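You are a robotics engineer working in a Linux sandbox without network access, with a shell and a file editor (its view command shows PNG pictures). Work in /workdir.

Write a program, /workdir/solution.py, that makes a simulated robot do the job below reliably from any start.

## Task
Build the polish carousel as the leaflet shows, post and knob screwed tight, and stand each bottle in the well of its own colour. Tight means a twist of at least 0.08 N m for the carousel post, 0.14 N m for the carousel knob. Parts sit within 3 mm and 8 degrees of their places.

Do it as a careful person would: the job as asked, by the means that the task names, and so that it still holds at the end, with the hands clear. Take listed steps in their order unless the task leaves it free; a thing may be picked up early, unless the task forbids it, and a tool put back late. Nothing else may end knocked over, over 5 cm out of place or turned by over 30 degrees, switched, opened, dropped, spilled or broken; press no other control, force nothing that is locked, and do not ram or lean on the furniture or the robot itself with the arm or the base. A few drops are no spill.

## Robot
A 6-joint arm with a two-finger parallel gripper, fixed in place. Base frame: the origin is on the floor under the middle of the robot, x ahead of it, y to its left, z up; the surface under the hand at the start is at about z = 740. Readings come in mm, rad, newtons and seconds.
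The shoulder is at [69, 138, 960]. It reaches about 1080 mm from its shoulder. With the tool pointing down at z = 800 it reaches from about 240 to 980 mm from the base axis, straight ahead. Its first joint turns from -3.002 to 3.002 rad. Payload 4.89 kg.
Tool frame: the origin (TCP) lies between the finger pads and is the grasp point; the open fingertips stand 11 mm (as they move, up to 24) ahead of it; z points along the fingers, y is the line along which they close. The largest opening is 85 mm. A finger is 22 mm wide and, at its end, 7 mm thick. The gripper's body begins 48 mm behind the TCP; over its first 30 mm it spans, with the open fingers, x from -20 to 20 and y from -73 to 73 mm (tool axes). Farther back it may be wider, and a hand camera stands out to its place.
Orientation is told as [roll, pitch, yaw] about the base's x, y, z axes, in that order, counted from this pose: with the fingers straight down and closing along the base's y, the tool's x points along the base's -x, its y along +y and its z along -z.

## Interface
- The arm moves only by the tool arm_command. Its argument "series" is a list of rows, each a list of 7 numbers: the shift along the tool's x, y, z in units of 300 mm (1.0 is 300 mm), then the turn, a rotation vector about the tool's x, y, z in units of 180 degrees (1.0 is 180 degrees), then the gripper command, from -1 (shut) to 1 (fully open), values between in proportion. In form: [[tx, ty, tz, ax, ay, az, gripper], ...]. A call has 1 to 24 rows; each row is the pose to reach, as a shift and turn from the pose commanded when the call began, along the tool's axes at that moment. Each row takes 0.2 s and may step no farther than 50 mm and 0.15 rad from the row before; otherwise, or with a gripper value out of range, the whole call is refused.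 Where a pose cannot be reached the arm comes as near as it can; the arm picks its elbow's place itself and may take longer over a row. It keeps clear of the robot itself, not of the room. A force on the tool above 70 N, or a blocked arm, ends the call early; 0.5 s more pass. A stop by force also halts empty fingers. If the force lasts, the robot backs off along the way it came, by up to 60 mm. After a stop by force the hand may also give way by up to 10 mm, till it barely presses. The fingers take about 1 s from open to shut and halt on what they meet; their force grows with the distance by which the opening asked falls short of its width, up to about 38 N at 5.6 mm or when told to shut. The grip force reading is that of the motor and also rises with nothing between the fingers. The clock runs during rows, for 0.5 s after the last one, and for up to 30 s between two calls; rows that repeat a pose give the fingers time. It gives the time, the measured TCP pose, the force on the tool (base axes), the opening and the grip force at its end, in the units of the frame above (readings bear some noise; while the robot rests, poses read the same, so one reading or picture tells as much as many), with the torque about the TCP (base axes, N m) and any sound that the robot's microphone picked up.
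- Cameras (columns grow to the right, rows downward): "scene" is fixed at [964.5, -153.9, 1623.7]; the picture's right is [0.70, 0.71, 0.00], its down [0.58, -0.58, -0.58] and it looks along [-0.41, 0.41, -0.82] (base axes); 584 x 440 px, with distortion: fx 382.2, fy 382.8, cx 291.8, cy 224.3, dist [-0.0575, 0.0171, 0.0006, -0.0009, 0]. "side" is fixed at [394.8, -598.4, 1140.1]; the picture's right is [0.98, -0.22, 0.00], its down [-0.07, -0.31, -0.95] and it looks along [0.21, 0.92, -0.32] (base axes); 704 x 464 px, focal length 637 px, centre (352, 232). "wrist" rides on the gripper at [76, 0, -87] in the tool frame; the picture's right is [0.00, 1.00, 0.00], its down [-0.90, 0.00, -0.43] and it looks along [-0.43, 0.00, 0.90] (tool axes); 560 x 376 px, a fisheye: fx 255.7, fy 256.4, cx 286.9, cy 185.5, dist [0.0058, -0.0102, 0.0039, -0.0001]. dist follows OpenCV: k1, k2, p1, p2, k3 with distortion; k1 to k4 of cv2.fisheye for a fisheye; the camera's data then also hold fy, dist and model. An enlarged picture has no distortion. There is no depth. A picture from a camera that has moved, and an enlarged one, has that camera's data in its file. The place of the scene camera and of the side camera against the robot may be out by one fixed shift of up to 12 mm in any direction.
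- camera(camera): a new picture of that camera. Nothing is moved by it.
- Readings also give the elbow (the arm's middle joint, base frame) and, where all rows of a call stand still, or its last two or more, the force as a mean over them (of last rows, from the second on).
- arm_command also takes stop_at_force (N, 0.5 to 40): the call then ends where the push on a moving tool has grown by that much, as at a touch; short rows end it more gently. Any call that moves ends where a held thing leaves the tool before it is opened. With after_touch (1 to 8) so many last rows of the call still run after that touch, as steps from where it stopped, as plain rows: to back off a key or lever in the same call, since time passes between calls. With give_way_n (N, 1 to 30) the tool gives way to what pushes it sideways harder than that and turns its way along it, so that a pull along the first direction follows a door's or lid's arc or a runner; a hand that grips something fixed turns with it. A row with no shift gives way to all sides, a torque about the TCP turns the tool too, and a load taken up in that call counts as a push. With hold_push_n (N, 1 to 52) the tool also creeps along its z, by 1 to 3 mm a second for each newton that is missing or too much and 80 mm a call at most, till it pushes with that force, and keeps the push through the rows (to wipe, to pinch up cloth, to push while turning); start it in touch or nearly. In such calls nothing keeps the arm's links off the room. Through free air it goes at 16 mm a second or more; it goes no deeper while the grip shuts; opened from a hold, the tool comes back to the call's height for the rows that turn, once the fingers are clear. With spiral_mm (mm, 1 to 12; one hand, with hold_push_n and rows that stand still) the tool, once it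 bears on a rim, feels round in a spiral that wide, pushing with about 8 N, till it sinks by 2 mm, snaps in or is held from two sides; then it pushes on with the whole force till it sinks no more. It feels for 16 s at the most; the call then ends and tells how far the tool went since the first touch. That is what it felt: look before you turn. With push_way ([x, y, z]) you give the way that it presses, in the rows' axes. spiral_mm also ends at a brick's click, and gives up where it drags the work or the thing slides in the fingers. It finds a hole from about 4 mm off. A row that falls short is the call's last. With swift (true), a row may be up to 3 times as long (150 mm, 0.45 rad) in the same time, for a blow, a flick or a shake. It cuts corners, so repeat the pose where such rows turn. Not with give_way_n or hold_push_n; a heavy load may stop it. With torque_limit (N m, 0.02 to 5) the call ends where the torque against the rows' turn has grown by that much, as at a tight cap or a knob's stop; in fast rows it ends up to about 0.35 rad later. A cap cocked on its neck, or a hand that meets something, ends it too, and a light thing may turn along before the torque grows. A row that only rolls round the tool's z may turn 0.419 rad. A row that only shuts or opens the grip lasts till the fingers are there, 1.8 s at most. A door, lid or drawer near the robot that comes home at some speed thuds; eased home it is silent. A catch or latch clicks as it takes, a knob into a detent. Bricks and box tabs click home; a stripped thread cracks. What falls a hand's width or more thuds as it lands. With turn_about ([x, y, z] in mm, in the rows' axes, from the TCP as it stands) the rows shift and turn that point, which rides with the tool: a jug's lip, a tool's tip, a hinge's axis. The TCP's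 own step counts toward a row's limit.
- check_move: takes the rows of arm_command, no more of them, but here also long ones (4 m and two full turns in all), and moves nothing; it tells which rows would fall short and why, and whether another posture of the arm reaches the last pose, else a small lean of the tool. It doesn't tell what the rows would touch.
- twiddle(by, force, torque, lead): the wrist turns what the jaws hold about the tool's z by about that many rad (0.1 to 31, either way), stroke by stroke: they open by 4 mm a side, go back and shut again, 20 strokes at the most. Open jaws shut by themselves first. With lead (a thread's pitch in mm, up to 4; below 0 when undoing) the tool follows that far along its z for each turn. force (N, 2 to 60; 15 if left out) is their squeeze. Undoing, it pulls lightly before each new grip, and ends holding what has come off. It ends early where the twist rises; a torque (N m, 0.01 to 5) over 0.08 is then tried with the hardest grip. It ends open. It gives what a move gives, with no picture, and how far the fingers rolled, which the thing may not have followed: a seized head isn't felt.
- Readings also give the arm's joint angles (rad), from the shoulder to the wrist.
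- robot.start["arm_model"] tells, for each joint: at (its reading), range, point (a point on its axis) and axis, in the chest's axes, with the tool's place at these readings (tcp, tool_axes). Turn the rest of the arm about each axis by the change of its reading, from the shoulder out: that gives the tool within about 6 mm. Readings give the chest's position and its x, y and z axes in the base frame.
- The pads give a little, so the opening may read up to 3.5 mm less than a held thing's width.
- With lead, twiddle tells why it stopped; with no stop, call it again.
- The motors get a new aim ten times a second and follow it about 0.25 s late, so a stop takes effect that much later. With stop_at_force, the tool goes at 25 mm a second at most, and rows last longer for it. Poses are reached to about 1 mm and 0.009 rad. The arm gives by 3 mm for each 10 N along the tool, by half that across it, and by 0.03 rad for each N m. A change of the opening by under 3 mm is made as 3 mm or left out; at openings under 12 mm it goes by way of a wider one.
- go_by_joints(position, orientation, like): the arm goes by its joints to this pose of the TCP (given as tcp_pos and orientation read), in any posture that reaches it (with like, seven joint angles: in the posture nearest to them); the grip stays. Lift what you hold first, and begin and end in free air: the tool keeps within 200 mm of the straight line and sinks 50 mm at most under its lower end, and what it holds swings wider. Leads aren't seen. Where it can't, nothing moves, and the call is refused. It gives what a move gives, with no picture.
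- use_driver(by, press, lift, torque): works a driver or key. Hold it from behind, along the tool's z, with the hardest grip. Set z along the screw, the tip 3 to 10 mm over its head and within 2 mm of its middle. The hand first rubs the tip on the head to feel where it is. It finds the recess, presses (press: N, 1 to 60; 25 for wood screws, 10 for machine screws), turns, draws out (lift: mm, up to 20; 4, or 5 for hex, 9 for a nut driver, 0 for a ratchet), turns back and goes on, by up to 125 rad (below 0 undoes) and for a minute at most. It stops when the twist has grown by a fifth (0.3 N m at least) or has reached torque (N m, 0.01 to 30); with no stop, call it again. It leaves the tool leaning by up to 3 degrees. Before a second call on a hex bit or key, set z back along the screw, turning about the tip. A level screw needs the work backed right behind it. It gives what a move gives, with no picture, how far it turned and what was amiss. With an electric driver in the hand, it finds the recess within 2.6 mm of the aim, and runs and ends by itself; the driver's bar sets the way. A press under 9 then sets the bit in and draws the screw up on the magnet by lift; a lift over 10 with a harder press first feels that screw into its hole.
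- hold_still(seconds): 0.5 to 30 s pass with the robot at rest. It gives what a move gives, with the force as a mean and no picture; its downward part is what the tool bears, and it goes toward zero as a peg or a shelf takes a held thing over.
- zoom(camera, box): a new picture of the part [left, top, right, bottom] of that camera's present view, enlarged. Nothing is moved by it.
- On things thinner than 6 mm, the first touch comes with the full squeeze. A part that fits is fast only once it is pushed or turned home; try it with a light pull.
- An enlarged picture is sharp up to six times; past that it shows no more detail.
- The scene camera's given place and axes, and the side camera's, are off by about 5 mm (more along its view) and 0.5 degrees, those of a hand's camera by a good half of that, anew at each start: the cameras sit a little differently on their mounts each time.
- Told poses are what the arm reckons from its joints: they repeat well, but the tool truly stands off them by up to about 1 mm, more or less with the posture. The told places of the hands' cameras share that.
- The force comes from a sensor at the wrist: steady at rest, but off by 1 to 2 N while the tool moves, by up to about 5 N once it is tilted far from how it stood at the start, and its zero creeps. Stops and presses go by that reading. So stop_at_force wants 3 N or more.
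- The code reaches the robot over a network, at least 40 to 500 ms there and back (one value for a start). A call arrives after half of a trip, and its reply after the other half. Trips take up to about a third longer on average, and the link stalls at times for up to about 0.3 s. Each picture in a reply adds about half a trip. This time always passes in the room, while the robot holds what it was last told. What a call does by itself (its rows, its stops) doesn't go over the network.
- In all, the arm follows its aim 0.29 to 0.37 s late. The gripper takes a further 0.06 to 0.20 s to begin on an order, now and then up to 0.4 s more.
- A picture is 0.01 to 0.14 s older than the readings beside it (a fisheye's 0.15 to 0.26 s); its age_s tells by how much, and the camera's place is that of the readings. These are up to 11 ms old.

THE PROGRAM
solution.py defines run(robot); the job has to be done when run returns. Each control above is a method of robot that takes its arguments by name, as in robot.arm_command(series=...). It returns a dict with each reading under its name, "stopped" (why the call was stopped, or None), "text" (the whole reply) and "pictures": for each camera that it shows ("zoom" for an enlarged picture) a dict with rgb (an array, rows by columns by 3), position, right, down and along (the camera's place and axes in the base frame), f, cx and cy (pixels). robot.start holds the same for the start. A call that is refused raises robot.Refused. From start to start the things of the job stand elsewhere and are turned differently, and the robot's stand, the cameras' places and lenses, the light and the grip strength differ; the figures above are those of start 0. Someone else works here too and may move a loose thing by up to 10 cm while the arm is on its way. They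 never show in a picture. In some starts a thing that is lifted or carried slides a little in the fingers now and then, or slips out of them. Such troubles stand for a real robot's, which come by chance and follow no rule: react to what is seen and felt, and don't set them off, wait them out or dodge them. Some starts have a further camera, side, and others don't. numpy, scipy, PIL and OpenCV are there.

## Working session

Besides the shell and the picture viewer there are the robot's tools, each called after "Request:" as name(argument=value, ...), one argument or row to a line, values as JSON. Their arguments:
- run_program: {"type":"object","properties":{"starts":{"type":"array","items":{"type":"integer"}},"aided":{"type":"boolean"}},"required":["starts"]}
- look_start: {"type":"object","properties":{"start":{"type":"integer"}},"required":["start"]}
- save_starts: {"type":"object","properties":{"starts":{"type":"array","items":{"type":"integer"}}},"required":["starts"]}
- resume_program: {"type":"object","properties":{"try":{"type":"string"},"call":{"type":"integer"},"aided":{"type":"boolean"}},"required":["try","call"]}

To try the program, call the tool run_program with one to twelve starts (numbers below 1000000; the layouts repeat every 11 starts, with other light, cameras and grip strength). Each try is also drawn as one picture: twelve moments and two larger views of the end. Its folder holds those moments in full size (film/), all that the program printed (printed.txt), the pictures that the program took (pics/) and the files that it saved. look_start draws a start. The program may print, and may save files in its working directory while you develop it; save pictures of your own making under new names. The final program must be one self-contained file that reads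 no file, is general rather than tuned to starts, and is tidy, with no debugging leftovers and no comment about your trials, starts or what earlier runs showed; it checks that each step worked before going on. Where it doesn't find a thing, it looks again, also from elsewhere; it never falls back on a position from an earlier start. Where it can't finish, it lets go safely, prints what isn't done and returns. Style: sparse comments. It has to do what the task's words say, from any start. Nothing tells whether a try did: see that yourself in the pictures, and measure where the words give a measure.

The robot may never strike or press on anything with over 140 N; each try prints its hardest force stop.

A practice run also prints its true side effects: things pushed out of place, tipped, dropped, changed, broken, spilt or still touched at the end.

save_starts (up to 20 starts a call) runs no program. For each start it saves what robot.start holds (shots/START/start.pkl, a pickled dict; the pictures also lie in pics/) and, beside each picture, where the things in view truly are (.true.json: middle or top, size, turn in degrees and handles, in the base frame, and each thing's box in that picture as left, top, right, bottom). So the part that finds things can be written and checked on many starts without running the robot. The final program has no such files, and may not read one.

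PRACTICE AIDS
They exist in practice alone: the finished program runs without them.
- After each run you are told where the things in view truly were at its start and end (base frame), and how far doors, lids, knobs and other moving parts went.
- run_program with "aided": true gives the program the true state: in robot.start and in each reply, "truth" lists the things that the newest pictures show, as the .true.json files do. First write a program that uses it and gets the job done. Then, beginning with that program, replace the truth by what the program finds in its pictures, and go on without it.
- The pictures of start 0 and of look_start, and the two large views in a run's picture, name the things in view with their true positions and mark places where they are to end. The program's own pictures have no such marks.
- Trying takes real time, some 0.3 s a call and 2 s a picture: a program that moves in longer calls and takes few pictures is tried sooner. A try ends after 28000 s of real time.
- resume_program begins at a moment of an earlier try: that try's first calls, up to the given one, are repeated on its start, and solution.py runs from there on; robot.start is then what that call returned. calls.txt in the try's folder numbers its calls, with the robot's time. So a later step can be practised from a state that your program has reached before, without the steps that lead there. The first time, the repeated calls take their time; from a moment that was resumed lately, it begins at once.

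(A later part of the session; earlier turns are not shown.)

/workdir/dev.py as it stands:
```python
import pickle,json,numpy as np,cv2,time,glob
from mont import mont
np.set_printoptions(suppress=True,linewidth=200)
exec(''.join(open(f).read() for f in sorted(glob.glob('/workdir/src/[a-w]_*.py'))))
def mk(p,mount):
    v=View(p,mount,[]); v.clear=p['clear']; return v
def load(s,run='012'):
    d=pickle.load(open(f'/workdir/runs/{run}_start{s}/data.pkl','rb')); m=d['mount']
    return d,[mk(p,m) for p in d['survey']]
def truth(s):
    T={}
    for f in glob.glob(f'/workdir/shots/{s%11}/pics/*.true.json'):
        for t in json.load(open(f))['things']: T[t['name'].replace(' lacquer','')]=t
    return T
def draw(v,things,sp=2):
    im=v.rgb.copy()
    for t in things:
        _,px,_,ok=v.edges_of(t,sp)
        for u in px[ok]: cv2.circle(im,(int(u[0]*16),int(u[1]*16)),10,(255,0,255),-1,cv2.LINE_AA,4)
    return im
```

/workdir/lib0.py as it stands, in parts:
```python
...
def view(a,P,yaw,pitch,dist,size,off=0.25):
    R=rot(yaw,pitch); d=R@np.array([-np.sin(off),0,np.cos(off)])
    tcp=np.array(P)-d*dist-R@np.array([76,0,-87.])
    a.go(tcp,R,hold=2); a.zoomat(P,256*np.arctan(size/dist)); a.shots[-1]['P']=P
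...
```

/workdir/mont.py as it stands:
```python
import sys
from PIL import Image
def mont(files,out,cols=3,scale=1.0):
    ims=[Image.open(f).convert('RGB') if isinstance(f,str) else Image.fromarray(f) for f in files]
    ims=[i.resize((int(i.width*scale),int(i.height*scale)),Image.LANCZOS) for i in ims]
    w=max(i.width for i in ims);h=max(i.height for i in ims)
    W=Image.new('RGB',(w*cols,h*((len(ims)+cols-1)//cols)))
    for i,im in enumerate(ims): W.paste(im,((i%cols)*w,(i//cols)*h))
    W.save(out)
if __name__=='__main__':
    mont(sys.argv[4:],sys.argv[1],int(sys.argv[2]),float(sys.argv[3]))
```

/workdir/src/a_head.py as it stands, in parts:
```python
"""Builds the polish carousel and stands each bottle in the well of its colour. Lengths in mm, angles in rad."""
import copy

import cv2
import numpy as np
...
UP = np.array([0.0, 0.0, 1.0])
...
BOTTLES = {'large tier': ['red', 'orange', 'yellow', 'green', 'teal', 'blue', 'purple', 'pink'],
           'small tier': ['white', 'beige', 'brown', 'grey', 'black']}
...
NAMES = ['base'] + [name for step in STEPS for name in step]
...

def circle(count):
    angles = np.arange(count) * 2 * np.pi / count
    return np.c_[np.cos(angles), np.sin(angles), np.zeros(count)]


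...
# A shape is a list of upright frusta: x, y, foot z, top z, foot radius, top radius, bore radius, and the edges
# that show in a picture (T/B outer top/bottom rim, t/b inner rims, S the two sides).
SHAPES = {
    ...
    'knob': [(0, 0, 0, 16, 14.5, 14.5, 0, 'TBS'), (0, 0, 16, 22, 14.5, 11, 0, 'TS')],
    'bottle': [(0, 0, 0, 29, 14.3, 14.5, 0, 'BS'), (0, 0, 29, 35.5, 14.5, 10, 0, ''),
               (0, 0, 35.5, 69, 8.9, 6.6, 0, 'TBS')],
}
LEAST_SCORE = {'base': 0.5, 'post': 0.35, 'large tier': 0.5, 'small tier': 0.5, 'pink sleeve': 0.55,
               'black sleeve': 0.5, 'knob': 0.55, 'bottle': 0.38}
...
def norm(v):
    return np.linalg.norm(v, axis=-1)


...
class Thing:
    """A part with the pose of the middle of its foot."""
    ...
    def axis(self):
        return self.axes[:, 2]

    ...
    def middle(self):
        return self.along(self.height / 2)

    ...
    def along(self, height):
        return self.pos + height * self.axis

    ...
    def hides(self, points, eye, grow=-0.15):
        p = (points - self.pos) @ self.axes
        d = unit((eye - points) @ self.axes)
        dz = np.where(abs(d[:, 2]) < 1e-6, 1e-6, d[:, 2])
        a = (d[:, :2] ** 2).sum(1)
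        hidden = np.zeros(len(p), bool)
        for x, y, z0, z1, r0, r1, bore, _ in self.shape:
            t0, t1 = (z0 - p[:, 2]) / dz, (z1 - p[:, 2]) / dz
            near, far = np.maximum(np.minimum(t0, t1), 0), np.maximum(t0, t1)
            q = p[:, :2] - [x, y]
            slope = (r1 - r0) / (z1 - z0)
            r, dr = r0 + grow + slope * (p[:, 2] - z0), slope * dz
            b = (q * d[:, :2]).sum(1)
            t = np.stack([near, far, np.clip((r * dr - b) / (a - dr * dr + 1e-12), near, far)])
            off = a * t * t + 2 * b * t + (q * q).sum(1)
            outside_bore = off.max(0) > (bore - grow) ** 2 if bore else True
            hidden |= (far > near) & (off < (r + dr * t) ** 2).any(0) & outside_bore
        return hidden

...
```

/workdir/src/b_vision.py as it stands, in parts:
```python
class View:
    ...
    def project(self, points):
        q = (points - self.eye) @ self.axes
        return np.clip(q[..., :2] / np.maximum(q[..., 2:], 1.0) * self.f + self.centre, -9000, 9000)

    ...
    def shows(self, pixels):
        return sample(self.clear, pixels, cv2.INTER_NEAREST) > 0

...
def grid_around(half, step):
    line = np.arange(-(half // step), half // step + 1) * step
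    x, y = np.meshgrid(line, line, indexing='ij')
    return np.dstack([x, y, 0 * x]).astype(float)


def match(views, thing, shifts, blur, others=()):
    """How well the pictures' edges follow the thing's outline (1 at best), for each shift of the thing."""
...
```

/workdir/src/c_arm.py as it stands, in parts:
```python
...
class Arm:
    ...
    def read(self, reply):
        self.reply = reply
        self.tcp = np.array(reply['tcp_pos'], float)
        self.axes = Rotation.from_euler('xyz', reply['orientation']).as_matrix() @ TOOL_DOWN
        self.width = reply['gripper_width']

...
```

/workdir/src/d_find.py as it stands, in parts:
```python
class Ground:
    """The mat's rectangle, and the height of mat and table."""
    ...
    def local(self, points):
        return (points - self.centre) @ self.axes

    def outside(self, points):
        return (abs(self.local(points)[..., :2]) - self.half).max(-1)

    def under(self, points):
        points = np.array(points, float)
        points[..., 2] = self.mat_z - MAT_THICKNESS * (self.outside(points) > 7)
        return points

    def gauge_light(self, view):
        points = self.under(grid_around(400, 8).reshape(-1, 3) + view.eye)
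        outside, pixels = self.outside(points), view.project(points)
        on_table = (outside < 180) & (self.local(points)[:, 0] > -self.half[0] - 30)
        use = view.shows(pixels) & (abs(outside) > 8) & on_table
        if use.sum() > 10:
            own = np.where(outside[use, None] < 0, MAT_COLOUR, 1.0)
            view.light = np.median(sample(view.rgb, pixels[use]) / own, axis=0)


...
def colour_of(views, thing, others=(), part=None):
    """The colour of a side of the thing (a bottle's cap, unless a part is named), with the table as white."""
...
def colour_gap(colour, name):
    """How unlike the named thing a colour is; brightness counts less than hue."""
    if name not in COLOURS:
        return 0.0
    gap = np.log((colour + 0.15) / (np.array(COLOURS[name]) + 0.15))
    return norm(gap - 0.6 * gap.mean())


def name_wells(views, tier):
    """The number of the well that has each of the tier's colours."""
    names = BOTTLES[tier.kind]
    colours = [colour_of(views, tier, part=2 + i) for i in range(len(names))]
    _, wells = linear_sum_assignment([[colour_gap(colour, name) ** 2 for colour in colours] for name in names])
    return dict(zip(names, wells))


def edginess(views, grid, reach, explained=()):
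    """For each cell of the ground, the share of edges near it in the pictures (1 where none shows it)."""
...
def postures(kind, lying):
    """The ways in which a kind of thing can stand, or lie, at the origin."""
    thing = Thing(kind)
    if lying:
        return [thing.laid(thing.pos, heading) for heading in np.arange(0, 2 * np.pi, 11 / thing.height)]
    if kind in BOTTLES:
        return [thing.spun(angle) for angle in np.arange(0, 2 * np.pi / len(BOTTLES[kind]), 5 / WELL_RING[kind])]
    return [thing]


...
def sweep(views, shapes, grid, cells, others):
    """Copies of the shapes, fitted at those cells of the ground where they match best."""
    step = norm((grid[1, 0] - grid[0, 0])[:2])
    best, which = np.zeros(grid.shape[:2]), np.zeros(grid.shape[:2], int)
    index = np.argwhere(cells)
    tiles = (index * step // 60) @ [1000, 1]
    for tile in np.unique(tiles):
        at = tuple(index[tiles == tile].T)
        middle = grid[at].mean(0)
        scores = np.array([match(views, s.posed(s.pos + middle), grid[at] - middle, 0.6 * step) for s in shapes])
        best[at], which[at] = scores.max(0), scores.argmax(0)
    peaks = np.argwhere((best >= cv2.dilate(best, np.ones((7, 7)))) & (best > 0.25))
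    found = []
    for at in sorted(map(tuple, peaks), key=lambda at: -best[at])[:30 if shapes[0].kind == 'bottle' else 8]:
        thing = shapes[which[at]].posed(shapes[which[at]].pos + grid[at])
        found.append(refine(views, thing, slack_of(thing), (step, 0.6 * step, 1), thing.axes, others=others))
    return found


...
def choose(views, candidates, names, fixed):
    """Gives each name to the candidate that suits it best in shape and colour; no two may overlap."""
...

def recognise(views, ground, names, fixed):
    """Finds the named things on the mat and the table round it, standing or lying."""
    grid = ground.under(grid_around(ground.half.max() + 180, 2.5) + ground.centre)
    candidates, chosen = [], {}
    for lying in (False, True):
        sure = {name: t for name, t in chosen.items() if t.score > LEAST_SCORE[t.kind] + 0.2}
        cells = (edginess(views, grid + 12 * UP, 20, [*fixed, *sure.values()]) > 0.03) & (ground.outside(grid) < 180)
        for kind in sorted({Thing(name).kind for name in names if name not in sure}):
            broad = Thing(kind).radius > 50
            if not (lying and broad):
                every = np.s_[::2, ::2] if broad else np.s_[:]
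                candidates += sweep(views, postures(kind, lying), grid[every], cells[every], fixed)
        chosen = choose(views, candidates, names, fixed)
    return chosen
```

Request:
run_program(
  starts=[22,24,26,28,30],
)

```text
start 22: the program ran to its end; ended at 70 s after 34 calls; force stops 0; side effects: none; picture: runs/013_start22/film.png
truly, at the start (base frame, mm): red lacquer middle [527.0, 160.0, 780.0], turned -127.0 degrees; orange lacquer middle [768.0, 116.0, 780.0], turned -93.0 degrees; yellow lacquer middle [499.0, 692.0, 774.0], turned -91.0 degrees; green lacquer middle [550.0, 652.0, 755.0], turned 150.0 degrees; teal lacquer middle [597.0, 695.0, 774.0], turned 25.0 degrees; blue lacquer middle [737.0, 678.0, 754.0], turned 1.0 degrees; purple lacquer middle [496.0, 432.0, 780.0], turned 66.0 degrees; pink lacquer middle [481.0, 530.0, 780.0], turned 136.0 degrees; large tier middle [662.0, -22.0, 761.0], turned -90.0 degrees; white lacquer middle [677.0, 604.0, 780.0], turned -97.0 degrees; beige lacquer middle [536.0, 254.0, 780.0], turned 100.0 degrees; brown lacquer middle [647.0, 443.0, 780.0], turned -91.0 degrees; grey lacquer middle [712.0, 511.0, 780.0], turned -11.0 degrees; black lacquer middle [668.0, 396.0, 780.0], turned -7.0 degrees; small tier middle [476.0, 29.0, 761.0], turned 96.0 degrees; pink sleeve middle [496.0, 322.0, 772.0], turned 77.0 degrees
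truly, at the end (base frame, mm): red lacquer middle [527.0, 160.0, 780.0], turned -127.0 degrees; orange lacquer middle [768.0, 116.0, 780.0], turned -93.0 degrees; yellow lacquer middle [499.0, 692.0, 774.0], turned -91.0 degrees; green lacquer middle [550.0, 652.0, 755.0], turned 150.0 degrees; teal lacquer middle [597.0, 695.0, 774.0], turned 25.0 degrees; blue lacquer middle [737.0, 678.0, 754.0], turned 1.0 degrees; purple lacquer middle [496.0, 432.0, 780.0], turned 66.0 degrees; pink lacquer middle [481.0, 530.0, 780.0], turned 136.0 degrees; large tier middle [662.0, -22.0, 761.0], turned -90.0 degrees; white lacquer middle [677.0, 604.0, 780.0], turned -97.0 degrees; beige lacquer middle [536.0, 254.0, 780.0], turned 100.0 degrees; brown lacquer middle [647.0, 443.0, 780.0], turned -91.0 degrees; grey lacquer middle [712.0, 511.0, 780.0], turned -11.0 degrees; black lacquer middle [668.0, 396.0, 780.0], turned -7.0 degrees; small tier middle [476.0, 29.0, 761.0], turned 96.0 degrees; pink sleeve middle [496.0, 322.0, 772.0], turned 77.0 degrees
1 [600. 240. 746.] [168. 362.] [663.3 -20.8 744.9] 0.72 [661.3 -21.5 744.7] 0.92 [-0.3  0.3 -3.8  4.6  2.4  4.6]

start 24: the program ran to its end; ended at 65 s after 34 calls; force stops 0; side effects: none; picture: runs/013_start24/film.png
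truly, at the start (base frame, mm): red lacquer middle [547.0, 377.0, 780.0], turned -115.0 degrees; orange lacquer middle [687.0, 580.0, 774.0], turned -160.0 degrees; yellow lacquer middle [443.0, 654.0, 774.0], turned 14.0 degrees; green lacquer middle [522.0, 683.0, 774.0], turned -152.0 degrees; teal lacquer middle [598.0, 646.0, 774.0], turned -76.0 degrees; blue lacquer middle [387.0, 646.0, 774.0], turned -121.0 degrees; purple lacquer middle [335.0, 369.0, 780.0], turned 68.0 degrees; pink lacquer middle [553.0, 517.0, 780.0], turned -50.0 degrees; large tier middle [562.0, -22.0, 761.0], turned -90.0 degrees; white lacquer middle [600.0, 572.0, 780.0], turned 3.0 degrees; beige lacquer middle [438.0, 346.0, 780.0], turned -122.0 degrees; brown lacquer middle [377.0, 441.0, 780.0], turned -70.0 degrees; grey lacquer middle [392.0, 529.0, 780.0], turned 174.0 degrees; black lacquer middle [601.0, 382.0, 780.0], turned -157.0 degrees; small tier middle [363.0, -67.0, 761.0], turned 167.0 degrees; pink sleeve middle [456.0, 161.0, 772.0], turned 167.0 degrees
truly, at the end (base frame, mm): red lacquer middle [547.0, 377.0, 780.0], turned -115.0 degrees; orange lacquer middle [687.0, 580.0, 774.0], turned -160.0 degrees; yellow lacquer middle [443.0, 654.0, 774.0], turned 14.0 degrees; green lacquer middle [522.0, 683.0, 774.0], turned -152.0 degrees; teal lacquer middle [598.0, 646.0, 774.0], turned -76.0 degrees; blue lacquer middle [387.0, 646.0, 774.0], turned -121.0 degrees; purple lacquer middle [335.0, 369.0, 780.0], turned 68.0 degrees; pink lacquer middle [553.0, 517.0, 780.0], turned -50.0 degrees; large tier middle [562.0, -22.0, 761.0], turned -90.0 degrees; white lacquer middle [600.0, 572.0, 780.0], turned 3.0 degrees; beige lacquer middle [438.0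, 346.0, 780.0], turned -122.0 degrees; brown lacquer middle [377.0, 441.0, 780.0], turned -70.0 degrees; grey lacquer middle [392.0, 529.0, 780.0], turned 174.0 degrees; black lacquer middle [601.0, 382.0, 780.0], turned -157.0 degrees; small tier middle [363.0, -67.0, 761.0], turned 167.0 degrees; pink sleeve middle [456.0, 161.0, 772.0], turned 167.0 degrees
1 [500. 249. 746.] [168. 363.] [560.8 -16.4 744.6] 0.76 [562.3 -21.8 744.4] 0.91 [ 0.4 -0.   0.5  1.  -7.1 -4.5]

start 26: the program ran to its end; ended at 66 s after 34 calls; force stops 0; side effects: none; picture: runs/013_start26/film.png
truly, at the start (base frame, mm): red lacquer middle [597.0, 477.0, 780.0], turned -115.0 degrees; orange lacquer middle [715.0, 456.0, 780.0], turned 12.0 degrees; yellow lacquer middle [502.0, 756.0, 774.0], turned -53.0 degrees; green lacquer middle [625.0, 611.0, 780.0], turned -17.0 degrees; teal lacquer middle [422.0, 775.0, 754.0], turned 8.0 degrees; blue lacquer middle [564.0, 776.0, 774.0], turned -117.0 degrees; purple lacquer middle [392.0, 304.0, 780.0], turned 125.0 degrees; pink lacquer middle [666.0, 775.0, 774.0], turned 18.0 degrees; large tier middle [612.0, 78.0, 761.0], turned -90.0 degrees; white lacquer middle [675.0, 609.0, 780.0], turned -115.0 degrees; beige lacquer middle [487.0, 460.0, 780.0], turned -80.0 degrees; brown lacquer middle [597.0, 543.0, 780.0], turned -91.0 degrees; grey lacquer middle [429.0, 647.0, 780.0], turned 13.0 degrees; black lacquer middle [660.0, 447.0, 780.0], turned -137.0 degrees; small tier middle [414.0, 79.0, 761.0], turned 1.0 degrees; pink sleeve middle [505.0, 245.0, 772.0], turned 146.0 degrees
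truly, at the end (base frame, mm): red lacquer middle [597.0, 477.0, 780.0], turned -115.0 degrees; orange lacquer middle [715.0, 456.0, 780.0], turned 12.0 degrees; yellow lacquer middle [502.0, 756.0, 774.0], turned -53.0 degrees; green lacquer middle [625.0, 611.0, 780.0], turned -17.0 degrees; teal lacquer middle [422.0, 775.0, 754.0], turned 8.0 degrees; blue lacquer middle [564.0, 776.0, 774.0], turned -117.0 degrees; purple lacquer middle [392.0, 304.0, 780.0], turned 125.0 degrees; pink lacquer middle [666.0, 775.0, 774.0], turned 18.0 degrees; large tier middle [612.0, 78.0, 761.0], turned -90.0 degrees; white lacquer middle [675.0, 609.0, 780.0], turned -115.0 degrees; beige lacquer middle [487.0, 460.0, 780.0], turned -80.0 degrees; brown lacquer middle [597.0, 543.0, 780.0], turned -91.0 degrees; grey lacquer middle [429.0, 647.0, 780.0], turned 13.0 degrees; black lacquer middle [660.0, 447.0, 780.0], turned -137.0 degrees; small tier middle [414.0, 79.0, 761.0], turned 1.0 degrees; pink sleeve middle [505.0, 245.0, 772.0], turned 146.0 degrees
1 [549. 338. 746.] [169. 366.] [612.4  76.2 745.7] 0.77 [611.6  78.  743.9] 0.93 [ 0.8 -0.8  1.5  1.5 -0.1  3.8]

start 28: the program ran to its end; ended at 76 s after 36 calls; force stops 0; side effects: none; picture: runs/013_start28/film.png
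truly, at the start (base frame, mm): red lacquer middle [448.0, 380.0, 780.0], turned -94.0 degrees; orange lacquer middle [675.0, 493.0, 780.0], turned -78.0 degrees; yellow lacquer middle [573.0, 550.0, 780.0], turned -4.0 degrees; green lacquer middle [444.0, 572.0, 780.0], turned 178.0 degrees; teal lacquer middle [441.0, 625.0, 780.0], turned -67.0 degrees; blue lacquer middle [493.0, 728.0, 774.0], turned 61.0 degrees; purple lacquer middle [458.0, 455.0, 780.0], turned -75.0 degrees; pink lacquer middle [649.0, 683.0, 774.0], turned -24.0 degrees; large tier middle [612.0, 28.0, 761.0], turned -90.0 degrees; white lacquer middle [532.0, 719.0, 755.0], turned -172.0 degrees; beige lacquer middle [561.0, 427.0, 780.0], turned -50.0 degrees; brown lacquer middle [552.0, 480.0, 780.0], turned 99.0 degrees; grey lacquer middle [437.0, 710.0, 774.0], turned 28.0 degrees; black lacquer middle [651.0, 422.0, 780.0], turned 36.0 degrees; small tier middle [446.0, 40.0, 761.0], turned -90.0 degrees; pink sleeve middle [429.0, 315.0, 772.0], turned 1.0 degrees
truly, at the end (base frame, mm): red lacquer middle [448.0, 380.0, 780.0], turned -94.0 degrees; orange lacquer middle [675.0, 493.0, 780.0], turned -78.0 degrees; yellow lacquer middle [573.0, 550.0, 780.0], turned -4.0 degrees; green lacquer middle [444.0, 572.0, 780.0], turned 178.0 degrees; teal lacquer middle [441.0, 625.0, 780.0], turned -67.0 degrees; blue lacquer middle [493.0, 728.0, 774.0], turned 61.0 degrees; purple lacquer middle [458.0, 455.0, 780.0], turned -75.0 degrees; pink lacquer middle [649.0, 683.0, 774.0], turned -24.0 degrees; large tier middle [612.0, 28.0, 761.0], turned -90.0 degrees; white lacquer middle [532.0, 719.0, 755.0], turned -172.0 degrees; beige lacquer middle [561.0, 427.0, 780.0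], turned -50.0 degrees; brown lacquer middle [552.0, 480.0, 780.0], turned 99.0 degrees; grey lacquer middle [437.0, 710.0, 774.0], turned 28.0 degrees; black lacquer middle [651.0, 422.0, 780.0], turned 36.0 degrees; small tier middle [446.0, 40.0, 761.0], turned -90.0 degrees; pink sleeve middle [429.0, 315.0, 772.0], turned 1.0 degrees
2 [544. 290. 746.] [169. 366.] [607.5  28.9 744.8] 0.76 [612.1  27.3 744.4] 0.92 [-3.   0.9  1.  -4.1  2.5  4.2]

start 30: the program ran to its end; ended at 77 s after 34 calls; force stops 0; side effects: none; picture: runs/013_start30/film.png
truly, at the start (base frame, mm): red lacquer middle [537.0, 477.0, 780.0], turned 29.0 degrees; orange lacquer middle [768.0, 583.0, 774.0], turned -115.0 degrees; yellow lacquer middle [519.0, 614.0, 780.0], turned -47.0 degrees; green lacquer middle [404.0, 615.0, 780.0], turned 32.0 degrees; teal lacquer middle [461.0, 708.0, 780.0], turned 152.0 degrees; blue lacquer middle [627.0, 743.0, 774.0], turned 37.0 degrees; purple lacquer middle [394.0, 516.0, 780.0], turned -168.0 degrees; pink lacquer middle [475.0, 787.0, 774.0], turned 171.0 degrees; large tier middle [562.0, 78.0, 761.0], turned -90.0 degrees; white lacquer middle [601.0, 616.0, 780.0], turned 97.0 degrees; beige lacquer middle [449.0, 418.0, 780.0], turned -98.0 degrees; brown lacquer middle [347.0, 351.0, 780.0], turned 82.0 degrees; grey lacquer middle [550.0, 762.0, 774.0], turned -11.0 degrees; black lacquer middle [625.0, 477.0, 780.0], turned -67.0 degrees; small tier middle [373.0, 118.0, 761.0], turned 7.0 degrees; pink sleeve middle [390.0, 390.0, 772.0], turned -90.0 degrees
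truly, at the end (base frame, mm): red lacquer middle [537.0, 477.0, 780.0], turned 29.0 degrees; orange lacquer middle [768.0, 583.0, 774.0], turned -115.0 degrees; yellow lacquer middle [519.0, 614.0, 780.0], turned -47.0 degrees; green lacquer middle [404.0, 615.0, 780.0], turned 32.0 degrees; teal lacquer middle [461.0, 708.0, 780.0], turned 152.0 degrees; blue lacquer middle [627.0, 743.0, 774.0], turned 37.0 degrees; purple lacquer middle [394.0, 516.0, 780.0], turned -168.0 degrees; pink lacquer middle [475.0, 787.0, 774.0], turned 171.0 degrees; large tier middle [562.0, 78.0, 761.0], turned -90.0 degrees; white lacquer middle [601.0, 616.0, 780.0], turned 97.0 degrees; beige lacquer middle [449.0, 418.0, 780.0], turned -98.0 degrees; brown lacquer middle [347.0, 351.0, 780.0], turned 82.0 degrees; grey lacquer middle [550.0, 762.0, 774.0], turned -11.0 degrees; black lacquer middle [625.0, 477.0, 780.0], turned -67.0 degrees; small tier middle [373.0, 118.0, 761.0], turned 7.0 degrees; pink sleeve middle [390.0, 390.0, 772.0], turned -90.0 degrees
1 [498. 366. 746.] [169. 394.] [561.9  75.7 746.2] 0.71 [562.2  77.7 745.6] 0.91 [ 1.8  1.8  3.3  3.4 -0.7  1.5]
```

```bash
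cd /workdir && cat > t5.py <<'EOF'
from dev import *
import sys
ims=[]
for run,s in [('013',s) for s in (22,24,26,28,30)]+([('012',s) for s in range(11,22)] if len(sys.argv)>1 else []):
    d,V=load(s,run); T=truth(s); t0=time.time()
    g=Ground(V,d['tier'][2])
    for v in V: g.gauge_light(v)
    F=recognise(V,g,NAMES,[])
    bad=[]
    for n in NAMES:
        if n not in F: bad.append(n+' MISSING'); continue
        if n in T:
            e=norm(F[n].middle-T[n]['centre'])
            if e>3.5: bad.append(f'{n} {e:.0f}')
    print(s,f't={time.time()-t0:.0f}',g.half.round(),bad,'min bottle',min((round(t.score,2),n) for n,t in F.items() if t.kind=='bottle'),{n[:6]:round(float(t.score),2) for n,t in F.items() if t.kind!='bottle' or not t.upright},
      [''.join(map(str,name_wells(V,F[k]).values())) for k in BOTTLES if k in F], 'gap',round(max(colour_gap(colour_of(V,t),n) for n,t in F.items()),2))
    if s==22: mont([draw(v,F.values()) for v in V],'pics/sv.png',4,.75); print([round(v.f) for v in V], V[0].rgb.shape)
EOF
python t5.py
```

```text
Still running in the background as job /tmp/bash_jobs.1000/2af536f2403c (pid 1979).
```

View /workdir/pics/sv.png

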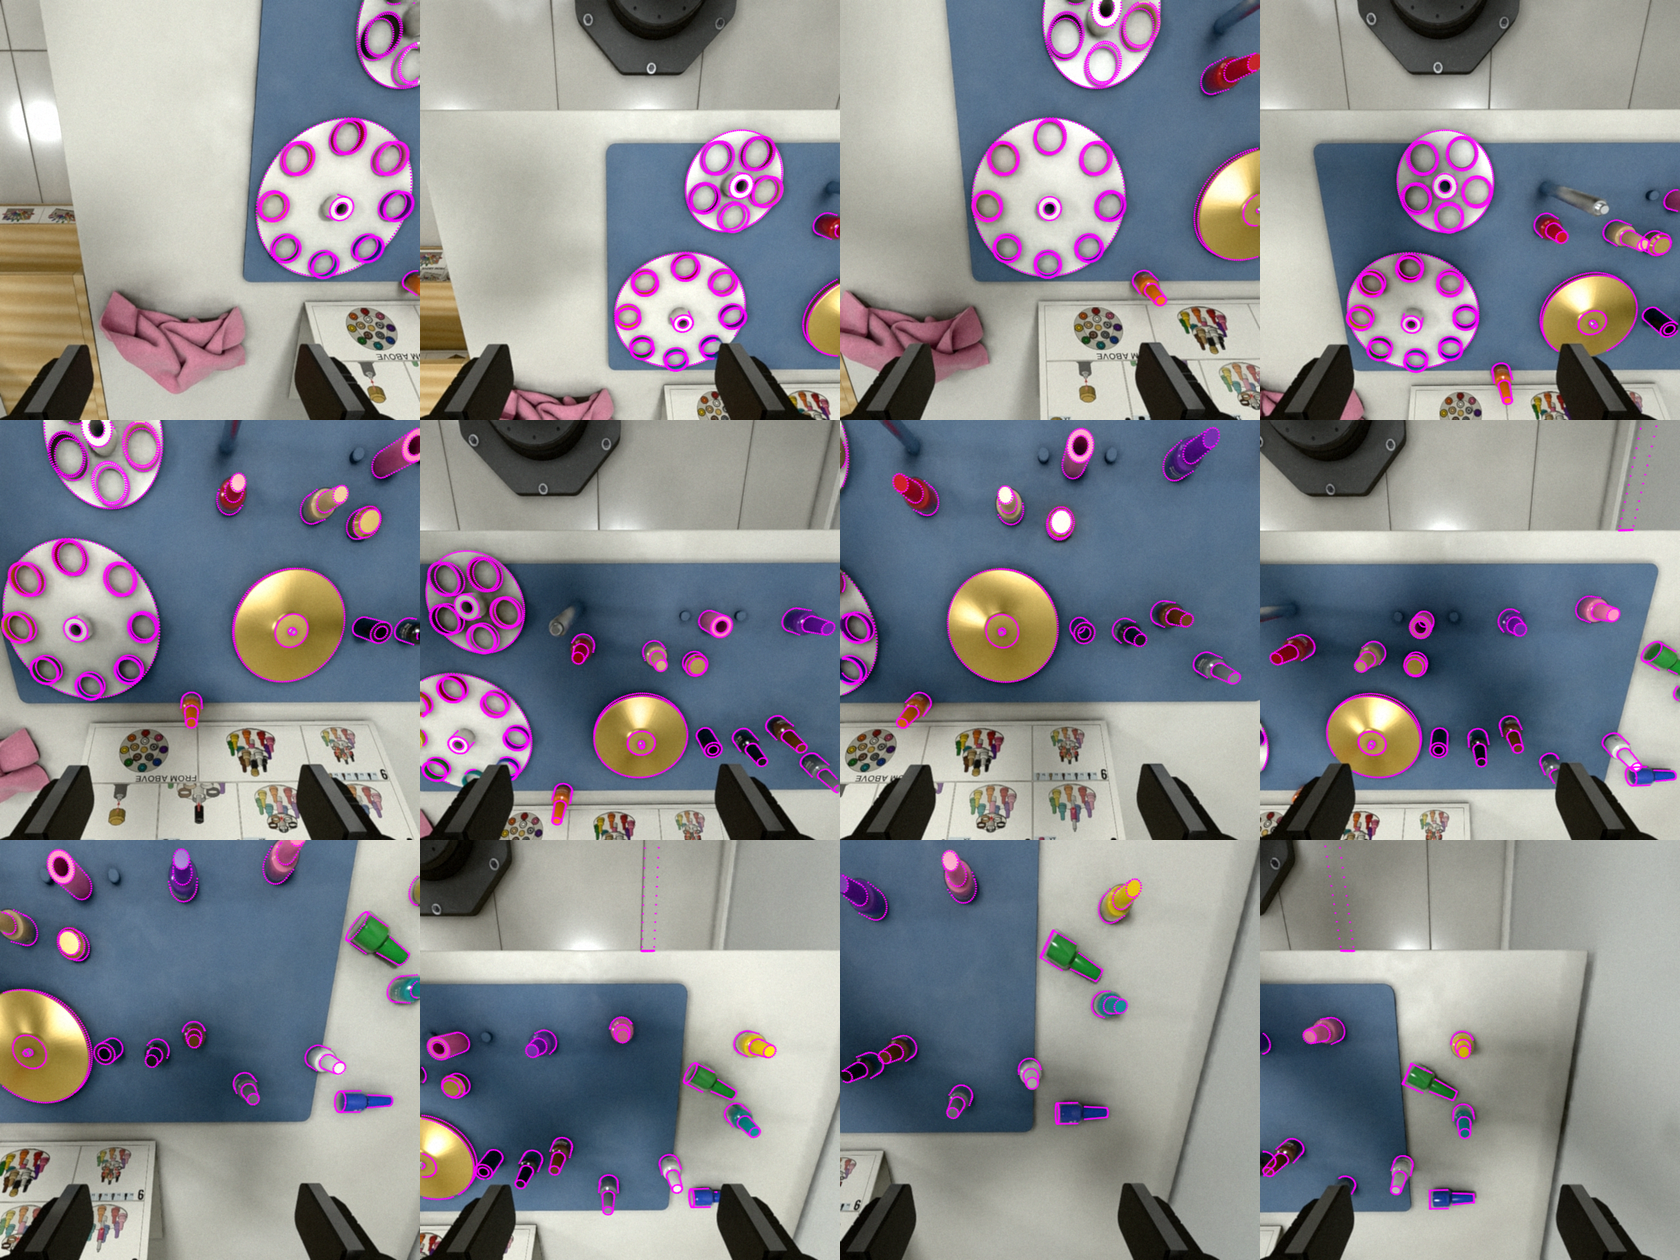

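```bash
cd /workdir && cat /tmp/bash_jobs.1000/2af536f2403c/stdout; kill -- -$(cat /tmp/bash_jobs.1000/2af536f2403c/pid); cat > t6.py <<'EOF'
from dev import *
ims=[]
for run,s in [('013',s) for s in (22,24,26,28,30)]:
    d,V=load(s,run); T=truth(s); t0=time.time()
    g=Ground(V,d['tier'][2])
    grid = g.under(grid_around(g.half.max() + 180, 2.5) + g.centre)
    e=edginess(V, grid + 12 * UP, 20); inn=(g.outside(grid)<0)
    at=[e.reshape(-1)[norm(grid[...,:2]-t['centre'][:2]).argmin()] for t in T.values()]
    C=sweep(V,postures('post',False),grid,inn,[])
    print(s,round(time.time()-t0),'edg',np.percentile(e[inn],[10,30,50,70]).round(3),np.sort(at)[:3].round(2),[(c.pos[:2].round().tolist(),round(c.score,2)) for c in C[:3]], e.reshape(-1)[norm(grid[...,:2]-C[0].pos[:2]).argmin()].round(3))
    c=C[0]
    print([round(float(match([v],c,np.zeros((1,3)),.5)[0]),2) for v in V])
    for v in (V[3],V[5],V[4]):
        u=np.clip(v.project(c.along(110)).astype(int),70,490); ims.append(np.ascontiguousarray(v.rgb[u[1]-70:u[1]+70,u[0]-70:u[0]+70]))
mont(ims,'pics/po.png',6,1.7)
EOF
python t6.py
```

```text
22 4 edg [0.027 0.123 0.24  0.362] [0.54 0.56 0.57] [([480.0, 155.0], np.float64(0.52)), ([438.0, 49.0], np.float64(0.32)), ([438.0, 111.0], np.float64(0.27))] 0.371
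[0.0, 0.0, 0.0, 0.56, 0.0, 0.48, 0.0, 0.0, 0.0, 0.0, 0.0, 0.0]
24 4 edg [0.011 0.101 0.218 0.33 ] [0.47 0.51 0.54] [([335.0, 370.0], np.float64(0.42)), ([380.0, 155.0], np.float64(0.52)), ([365.0, -107.0], np.float64(0.32))] 0.561
[0.0, 0.0, 0.0, 0.0, 0.0, 0.2, 0.0, 0.6, 0.0, 0.22, 0.0, 0.0]
26 4 edg [0.012 0.104 0.22  0.341] [0.49 0.55 0.56] [([392.0, 301.0], np.float64(0.39)), ([429.0, 255.0], np.float64(0.51)), ([389.0, 124.0], np.float64(0.26))] 0.571
[0.0, 0.0, 0.0, 0.23, 0.0, 0.55, 0.0, 0.2, 0.0, 0.0, 0.0, 0.0]
28 4 edg [0.016 0.121 0.225 0.339] [0.49 0.51 0.52] [([431.0, 205.0], np.float64(0.54)), ([417.0, 345.0], np.float64(0.28)), ([415.0, 293.0], np.float64(0.21))] 0.281
[0.0, 0.0, 0.0, 0.63, 0.0, 0.45, 0.0, 0.0, 0.0, 0.0, 0.0, 0.0]
30 3 edg [0.031 0.125 0.238 0.339] [0.5  0.53 0.55] [([344.0, 151.0], np.float64(0.31)), ([347.0, 343.0], np.float64(0.49)), ([380.0, 254.0], np.float64(0.47))] 0.694
[0.0, -0.02, 0.0, 0.53, 0.0, 0.09, 0.0, 0.0, 0.0, 0.0, 0.0, 0.0]
```

View /workdir/pics/po.png

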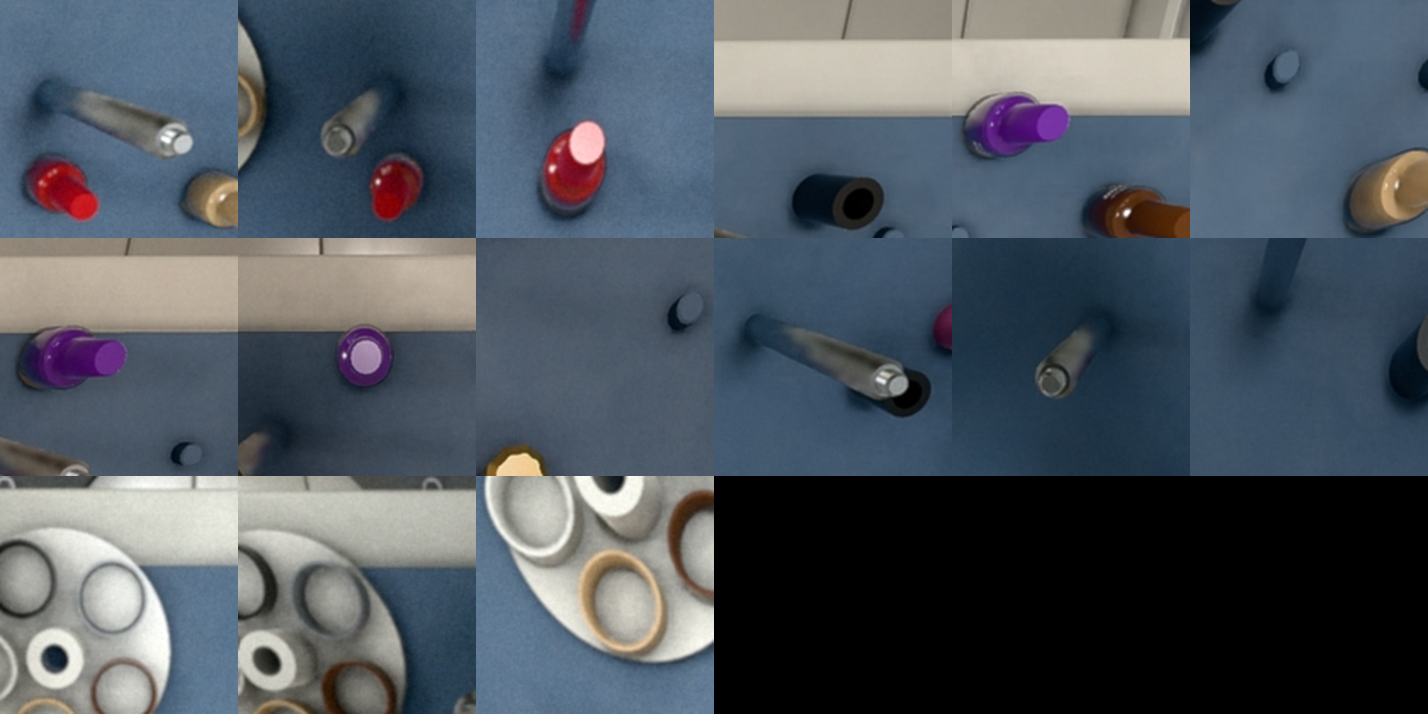

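```bash
cd /workdir && python - <<'EOF'
s=open('src/d_find.py').read()
s=s.replace('''    def under(self, points):''','''    def on_table(self, points):
        return (self.outside(points) < 190) & (abs(self.local(points)[..., 0] - 35) < self.half[0] + 60)

    def under(self, points):''')
s=s.replace('''        on_table = (outside < 180) & (self.local(points)[:, 0] > -self.half[0] - 30)
        use = view.shows(pixels) & (abs(outside) > 8) & on_table
''','''        use = view.shows(pixels) & (abs(outside) > 8) & self.on_table(points)
''')
s=s.replace("np.arange(0, 2 * np.pi, 11 / thing.height)","np.arange(0, 2 * np.pi, min(15 / thing.height, 0.3))")
i=s.index('def recognise')
s=s[:i]+'''def recognise(views, ground, names, fixed):
    """Finds the named things on the mat and the table round it, standing or lying."""
    grid = ground.under(grid_around(ground.half + [100, 190], 2.5) @ ground.axes.T + ground.centre)
    candidates, chosen = [], {}
    for lying in (False, True):
        sure = {name: t for name, t in chosen.items() if t.score > 1.4 * LEAST_SCORE[t.kind]}
        cells = (edginess(views, grid + 12 * UP, 20, [*fixed, *sure.values()]) > 0.12) & ground.on_table(grid)
        for kind in sorted({Thing(name).kind for name in names if name not in sure}):
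            broad = Thing(kind).radius > 50
            if not (lying and broad):
                every = np.s_[::2, ::2] if lying or broad else np.s_[:]
                candidates += sweep(views, postures(kind, lying), grid[every], cells[every], fixed)
        chosen = choose(views, candidates, names, fixed)
    return chosen
'''
s=s.replace("(step, 0.6 * step, 1)","(step, 0.6 * step, 1.5, 1)")
open('src/d_find.py','w').write(s)
s=open('src/b_vision.py').read()
s=s.replace('''    line = np.arange(-(half // step), half // step + 1) * step
    x, y = np.meshgrid(line, line, indexing='ij')
''','''    x, y = np.meshgrid(*(np.arange(-n, n + 1) * step for n in np.ones(2) * half // step), indexing='ij')
''').replace("return np.dstack([x, y, 0 * x]).astype(float)","return np.dstack([x, y, 0 * x])")
open('src/b_vision.py','w').write(s)
s=open('src/a_head.py').read()
s=s.replace("'post': 0.35","'post': 0.3")
open('src/a_head.py','w').write(s)
EOF
timeout 560 python -u t5.py all
```

```text
22 t=143 [170. 369.] ['green 6', 'blue 6'] min bottle (np.float64(0.53), 'blue') {'large ': 0.88, 'base': 0.86, 'small ': 0.83, 'pink s': 0.92, 'black ': 0.84, 'knob': 0.78, 'post': 0.52, 'blue': 0.53, 'green': 0.57} ['34567012', '01234'] gap 0.3
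[405, 405, 403, 407, 407, 405, 405, 403, 405, 405, 407, 407] (560, 560, 3)
24 t=113 [171. 369.] [] min bottle (np.float64(0.57), 'orange') {'large ': 0.89, 'base': 0.89, 'small ': 0.86, 'pink s': 0.94, 'black ': 0.82, 'knob': 0.81, 'post': 0.52} ['45670123', '12340'] gap 0.32
26 t=132 [170. 369.] [] min bottle (np.float64(0.6), 'orange') {'large ': 0.89, 'base': 0.87, 'small ': 0.85, 'pink s': 0.94, 'black ': 0.83, 'teal': 0.69, 'knob': 0.81, 'post': 0.51} ['45670123', '34012'] gap 0.23
28 t=133 [171. 369.] ['large tier 4'] min bottle (np.float64(0.6), 'black') {'large ': 0.89, 'base': 0.87, 'small ': 0.86, 'pink s': 0.91, 'knob': 0.81, 'white': 0.62, 'black ': 0.72, 'post': 0.53} ['34567012', '23401'] gap 0.29
```

```bash
cd /workdir && cat > t6.py <<'EOF'
from dev import *
import cProfile,pstats
d,V=load(22,'013'); T=truth(22)
g=Ground(V,d['tier'][2])
for v in V: g.gauge_light(v)
cProfile.run('F=recognise(V,g,NAMES,[])','/tmp/prof')
pstats.Stats('/tmp/prof').sort_stats('cumtime').print_stats(14)
ims=[]
for n in ('green','blue'):
    print(F[n].middle.round(1),T[n]['centre'],F[n].axis.round(2))
    for v in V[8:12]:
        u=np.clip(v.project(F[n].middle).astype(int),70,490); im=draw(v,[F[n]]); ims.append(np.ascontiguousarray(im[u[1]-70:u[1]+70,u[0]-70:u[0]+70]))
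mont(ims,'pics/po.png',4,2.3)
EOF
python t6.py | cut -c1-150 | grep -v '^$'; nproc; uptime
```

```text
Thu Dec 24 05:06:24 2026    /tmp/prof
         54107282 function calls in 186.579 seconds
   Ordered by: cumulative time
   List reduced from 217 to 14 due to restriction <14>
   ncalls  tottime  percall  cumtime  percall filename:lineno(function)
        1    0.000    0.000  186.579  186.579 {built-in method builtins.exec}
        1    0.000    0.000  186.579  186.579 <string>:1(<module>)
        1    0.004    0.004  186.579  186.579 <string>:672(recognise)
        9    0.416    0.046  184.947   20.550 <string>:629(sweep)
     6517   16.343    0.003  176.731    0.027 <string>:285(match)
    46757    0.825    0.000   95.643    0.002 <string>:254(edges_of)
    46757   17.588    0.000   89.808    0.002 <string>:158(outline)
    46757   19.564    0.000   32.357    0.001 <string>:183(hides)
   217563   28.570    0.000   31.698    0.000 <string>:233(project)
   724365    6.111    0.000   28.157    0.000 <string>:42(circle)
  1610166   23.626    0.000   23.626    0.000 {method 'reduce' of 'numpy.ufunc' objects}
   617608    0.513    0.000   20.372    0.000 {method 'sum' of 'numpy.ndarray' objects}
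   136381    0.604    0.000   20.187    0.000 <string>:275(sample)
[552.6 656.1 752.5] [549.0, 652.0, 755.0] [0.47 0.88 0.02]
[734.6 683.2 752.2] [736.0, 678.0, 754.0] [-0.02  1.    0.07]
2
 05:06:24 up  1:09,  0 users,  load average: 1.00, 1.00, 0.99
```

View /workdir/pics/po.png

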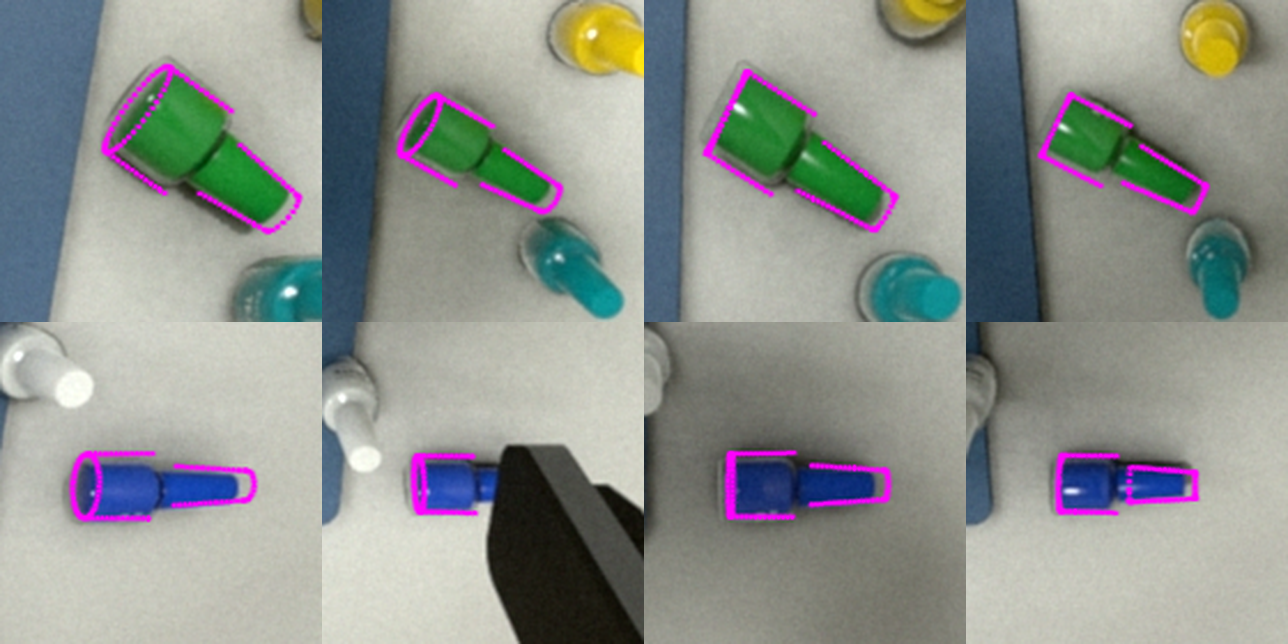

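```bash
cd /workdir && python - <<'EOF'
s=open('src/a_head.py').read()
s=s.replace("import copy\n","import copy\nfrom functools import lru_cache\n")
s=s.replace("def circle(count):","@lru_cache(maxsize=None)\ndef circle(count):")
s=s.replace("S the two sides).","S the two sides, g for clear glass).")
s=s.replace('''    'bottle': [(0, 0, 0, 29, 14.3, 14.5, 0, 'BS'), (0, 0, 29, 35.5, 14.5, 10, 0, ''),
               (0, 0, 35.5, 69, 8.9, 6.6, 0, 'TBS')],''','''    'bottle': [(0, 0, 0, 29, 14.3, 14.5, 0, 'BSg'), (0, 0, 5, 30, 12.7, 12.7, 0, 'BS'),
               (0, 0, 30, 35.5, 12.7, 9, 0, ''), (0, 0, 35.5, 69, 8.9, 6.6, 0, 'TBS')],''')
s=s.replace('''        for x, y, z0, z1, r0, r1, bore, _ in self.shape:
            t0, t1''','''        for x, y, z0, z1, r0, r1, bore, _ in (s for s in self.shape if 'g' not in s[7]):
            t0, t1''')
s=s.replace('''        dz = np.where(abs(d[:, 2])''','''        hidden = np.zeros(len(p), bool)
        middle = [0, 0, self.height / 2] - p
        if ((middle ** 2).sum(1) - (middle * d).sum(1) ** 2 > (self.radius + self.height / 2) ** 2).all():
            return hidden
        dz = np.where(abs(d[:, 2])''').replace('''        a = (d[:, :2] ** 2).sum(1)
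        hidden = np.zeros(len(p), bool)
''','''        a = (d[:, :2] ** 2).sum(1)
''')
open('src/a_head.py','w').write(s)
s=open('src/d_find.py').read()
s=s.replace("tiles = (index * step // 60) @ [1000, 1]","tiles = (index // 26) @ [1000, 1]")
s=s.replace('''        scores = np.array([match(views, s.posed''','''        near = sorted(views, key=lambda v: norm(v.project(shapes[0].middle + middle) - len(v.rgb) / 2))[:3]
        scores = np.array([match(near, s.posed''')
i=s.index('    candidates, chosen = [], {}')
s=s[:i]+'''    kinds = sorted({Thing(name).kind for name in names}, key=lambda kind: (-Thing(kind).radius, kind))
    candidates, chosen = [], {}
    for lying, kind in product((False, True), kinds):
        sure = [t for t in chosen.values() if t.score > 1.4 * LEAST_SCORE[t.kind]]
        broad = Thing(kind).radius > 50
        if lying and broad or sum(t.kind == kind for t in sure) == sum(Thing(n).kind == kind for n in names):
            continue
        cells = grid[::2, ::2] if lying or broad else grid
        likely = (edginess(views, cells + 12 * UP, 20, [*fixed, *sure]) > 0.12) & ground.on_table(cells)
        candidates += sweep(views, postures(kind, lying), cells, likely, fixed)
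        chosen = choose(views, candidates, names, fixed)
    return chosen
'''
open('src/d_find.py','w').write(s)
s=open('src/a_head.py').read()
s=s.replace("from functools import lru_cache\n","from functools import lru_cache\nfrom itertools import product\n")
open('src/a_head.py','w').write(s)
EOF
sed -i 's/min((round(t.score,2),n)/min((round(float(t.score),2),n)/' t5.py; timeout 570 python -u t5.py all
```

```text
22 t=53 [170. 369.] [] min bottle (0.55, 'blue') {'large ': 0.88, 'base': 0.86, 'small ': 0.83, 'pink s': 0.92, 'black ': 0.84, 'knob': 0.78, 'blue': 0.55, 'post': 0.52, 'green': 0.58} ['45670123', '01234'] gap 0.31
[405, 405, 403, 407, 407, 405, 405, 403, 405, 405, 407, 407] (560, 560, 3)
24 t=41 [171. 369.] [] min bottle (0.6, 'grey') {'large ': 0.89, 'base': 0.89, 'small ': 0.88, 'pink s': 0.94, 'black ': 0.82, 'knob': 0.81, 'post': 0.52} ['45670123', '12340'] gap 0.31
26 t=50 [170. 369.] [] min bottle (0.6, 'orange') {'large ': 0.89, 'base': 0.87, 'small ': 0.85, 'pink s': 0.94, 'black ': 0.83, 'knob': 0.81, 'teal': 0.63, 'post': 0.51} ['45670123', '34012'] gap 0.22
28 t=43 [171. 369.] ['large tier 4', 'pink sleeve MISSING', 'white 418'] min bottle (0.58, 'white') {'large ': 0.89, 'base': 0.87, 'small ': 0.86, 'knob': 0.81, 'black ': 0.72, 'post': 0.53} ['45670123', '23401'] gap 0.56
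30 t=34 [170. 374.] ['orange 4', 'pink sleeve MISSING', 'grey 406'] min bottle (0.56, 'grey') {'large ': 0.87, 'base': 0.89, 'small ': 0.86, 'knob': 0.81, 'black ': 0.76, 'post': 0.47} ['34567012', '34012'] gap 0.38
11 t=33 [170. 368.] [] min bottle (0.55, 'grey') {'large ': 0.87, 'base': 0.86, 'small ': 0.83, 'pink s': 0.93, 'black ': 0.82, 'blue': 0.62, 'knob': 0.78, 'post': 0.59, 'green': 0.64} ['34567012', '01234'] gap 0.3
12 t=41 [170. 368.] [] min bottle (0.55, 'black') {'large ': 0.81, 'base': 0.86, 'small ': 0.82, 'pink s': 0.86, 'knob': 0.83, 'post': 0.65, 'black ': 0.78, 'blue': 0.62} ['34567012', '12340'] gap 0.21
13 t=34 [170. 368.] [] min bottle (0.55, 'grey') {'large ': 0.85, 'base': 0.87, 'small ': 0.81, 'pink s': 0.92, 'knob': 0.83, 'black ': 0.79, 'post': 0.55} ['34567012', '12340'] gap 0.38
14 t=42 [169. 368.] [] min bottle (0.55, 'grey') {'large ': 0.85, 'base': 0.87, 'small ': 0.82, 'post': 0.73, 'black ': 0.88, 'pink s': 0.93, 'knob': 0.78} ['45670123', '23401'] gap 0.21
15 t=48 [169. 369.] [] min bottle (0.58, 'teal') {'large ': 0.84, 'base': 0.88, 'small ': 0.8, 'black ': 0.87, 'pink s': 0.92, 'post': 0.68, 'knob': 0.83, 'teal': 0.58} ['45670123', '34012'] gap 0.19
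16 t=46 [169. 368.] [] min bottle (0.49, 'white') {'large ': 0.85, 'base': 0.88, 'small ': 0.84, 'pink s': 0.9, 'black ': 0.84, 'post': 0.68, 'knob': 0.84} ['45670123', '40123'] gap 0.23
17 t=50 [170. 369.] ['white 4'] min bottle (0.57, 'white') {'large ': 0.85, 'base': 0.87, 'small ': 0.85, 'black ': 0.89, 'pink s': 0.88, 'knob': 0.82, 'post': 0.6, 'white': 0.57} ['45670123', '23401'] gap 0.23
18 t=37 [170. 368.] [] min bottle (0.57, 'orange') {'large ': 0.85, 'base': 0.86, 'small ': 0.85, 'black ': 0.87, 'pink s': 0.86, 'knob': 0.81, 'post': 0.54} ['45670123', '12340'] gap 0.1
```

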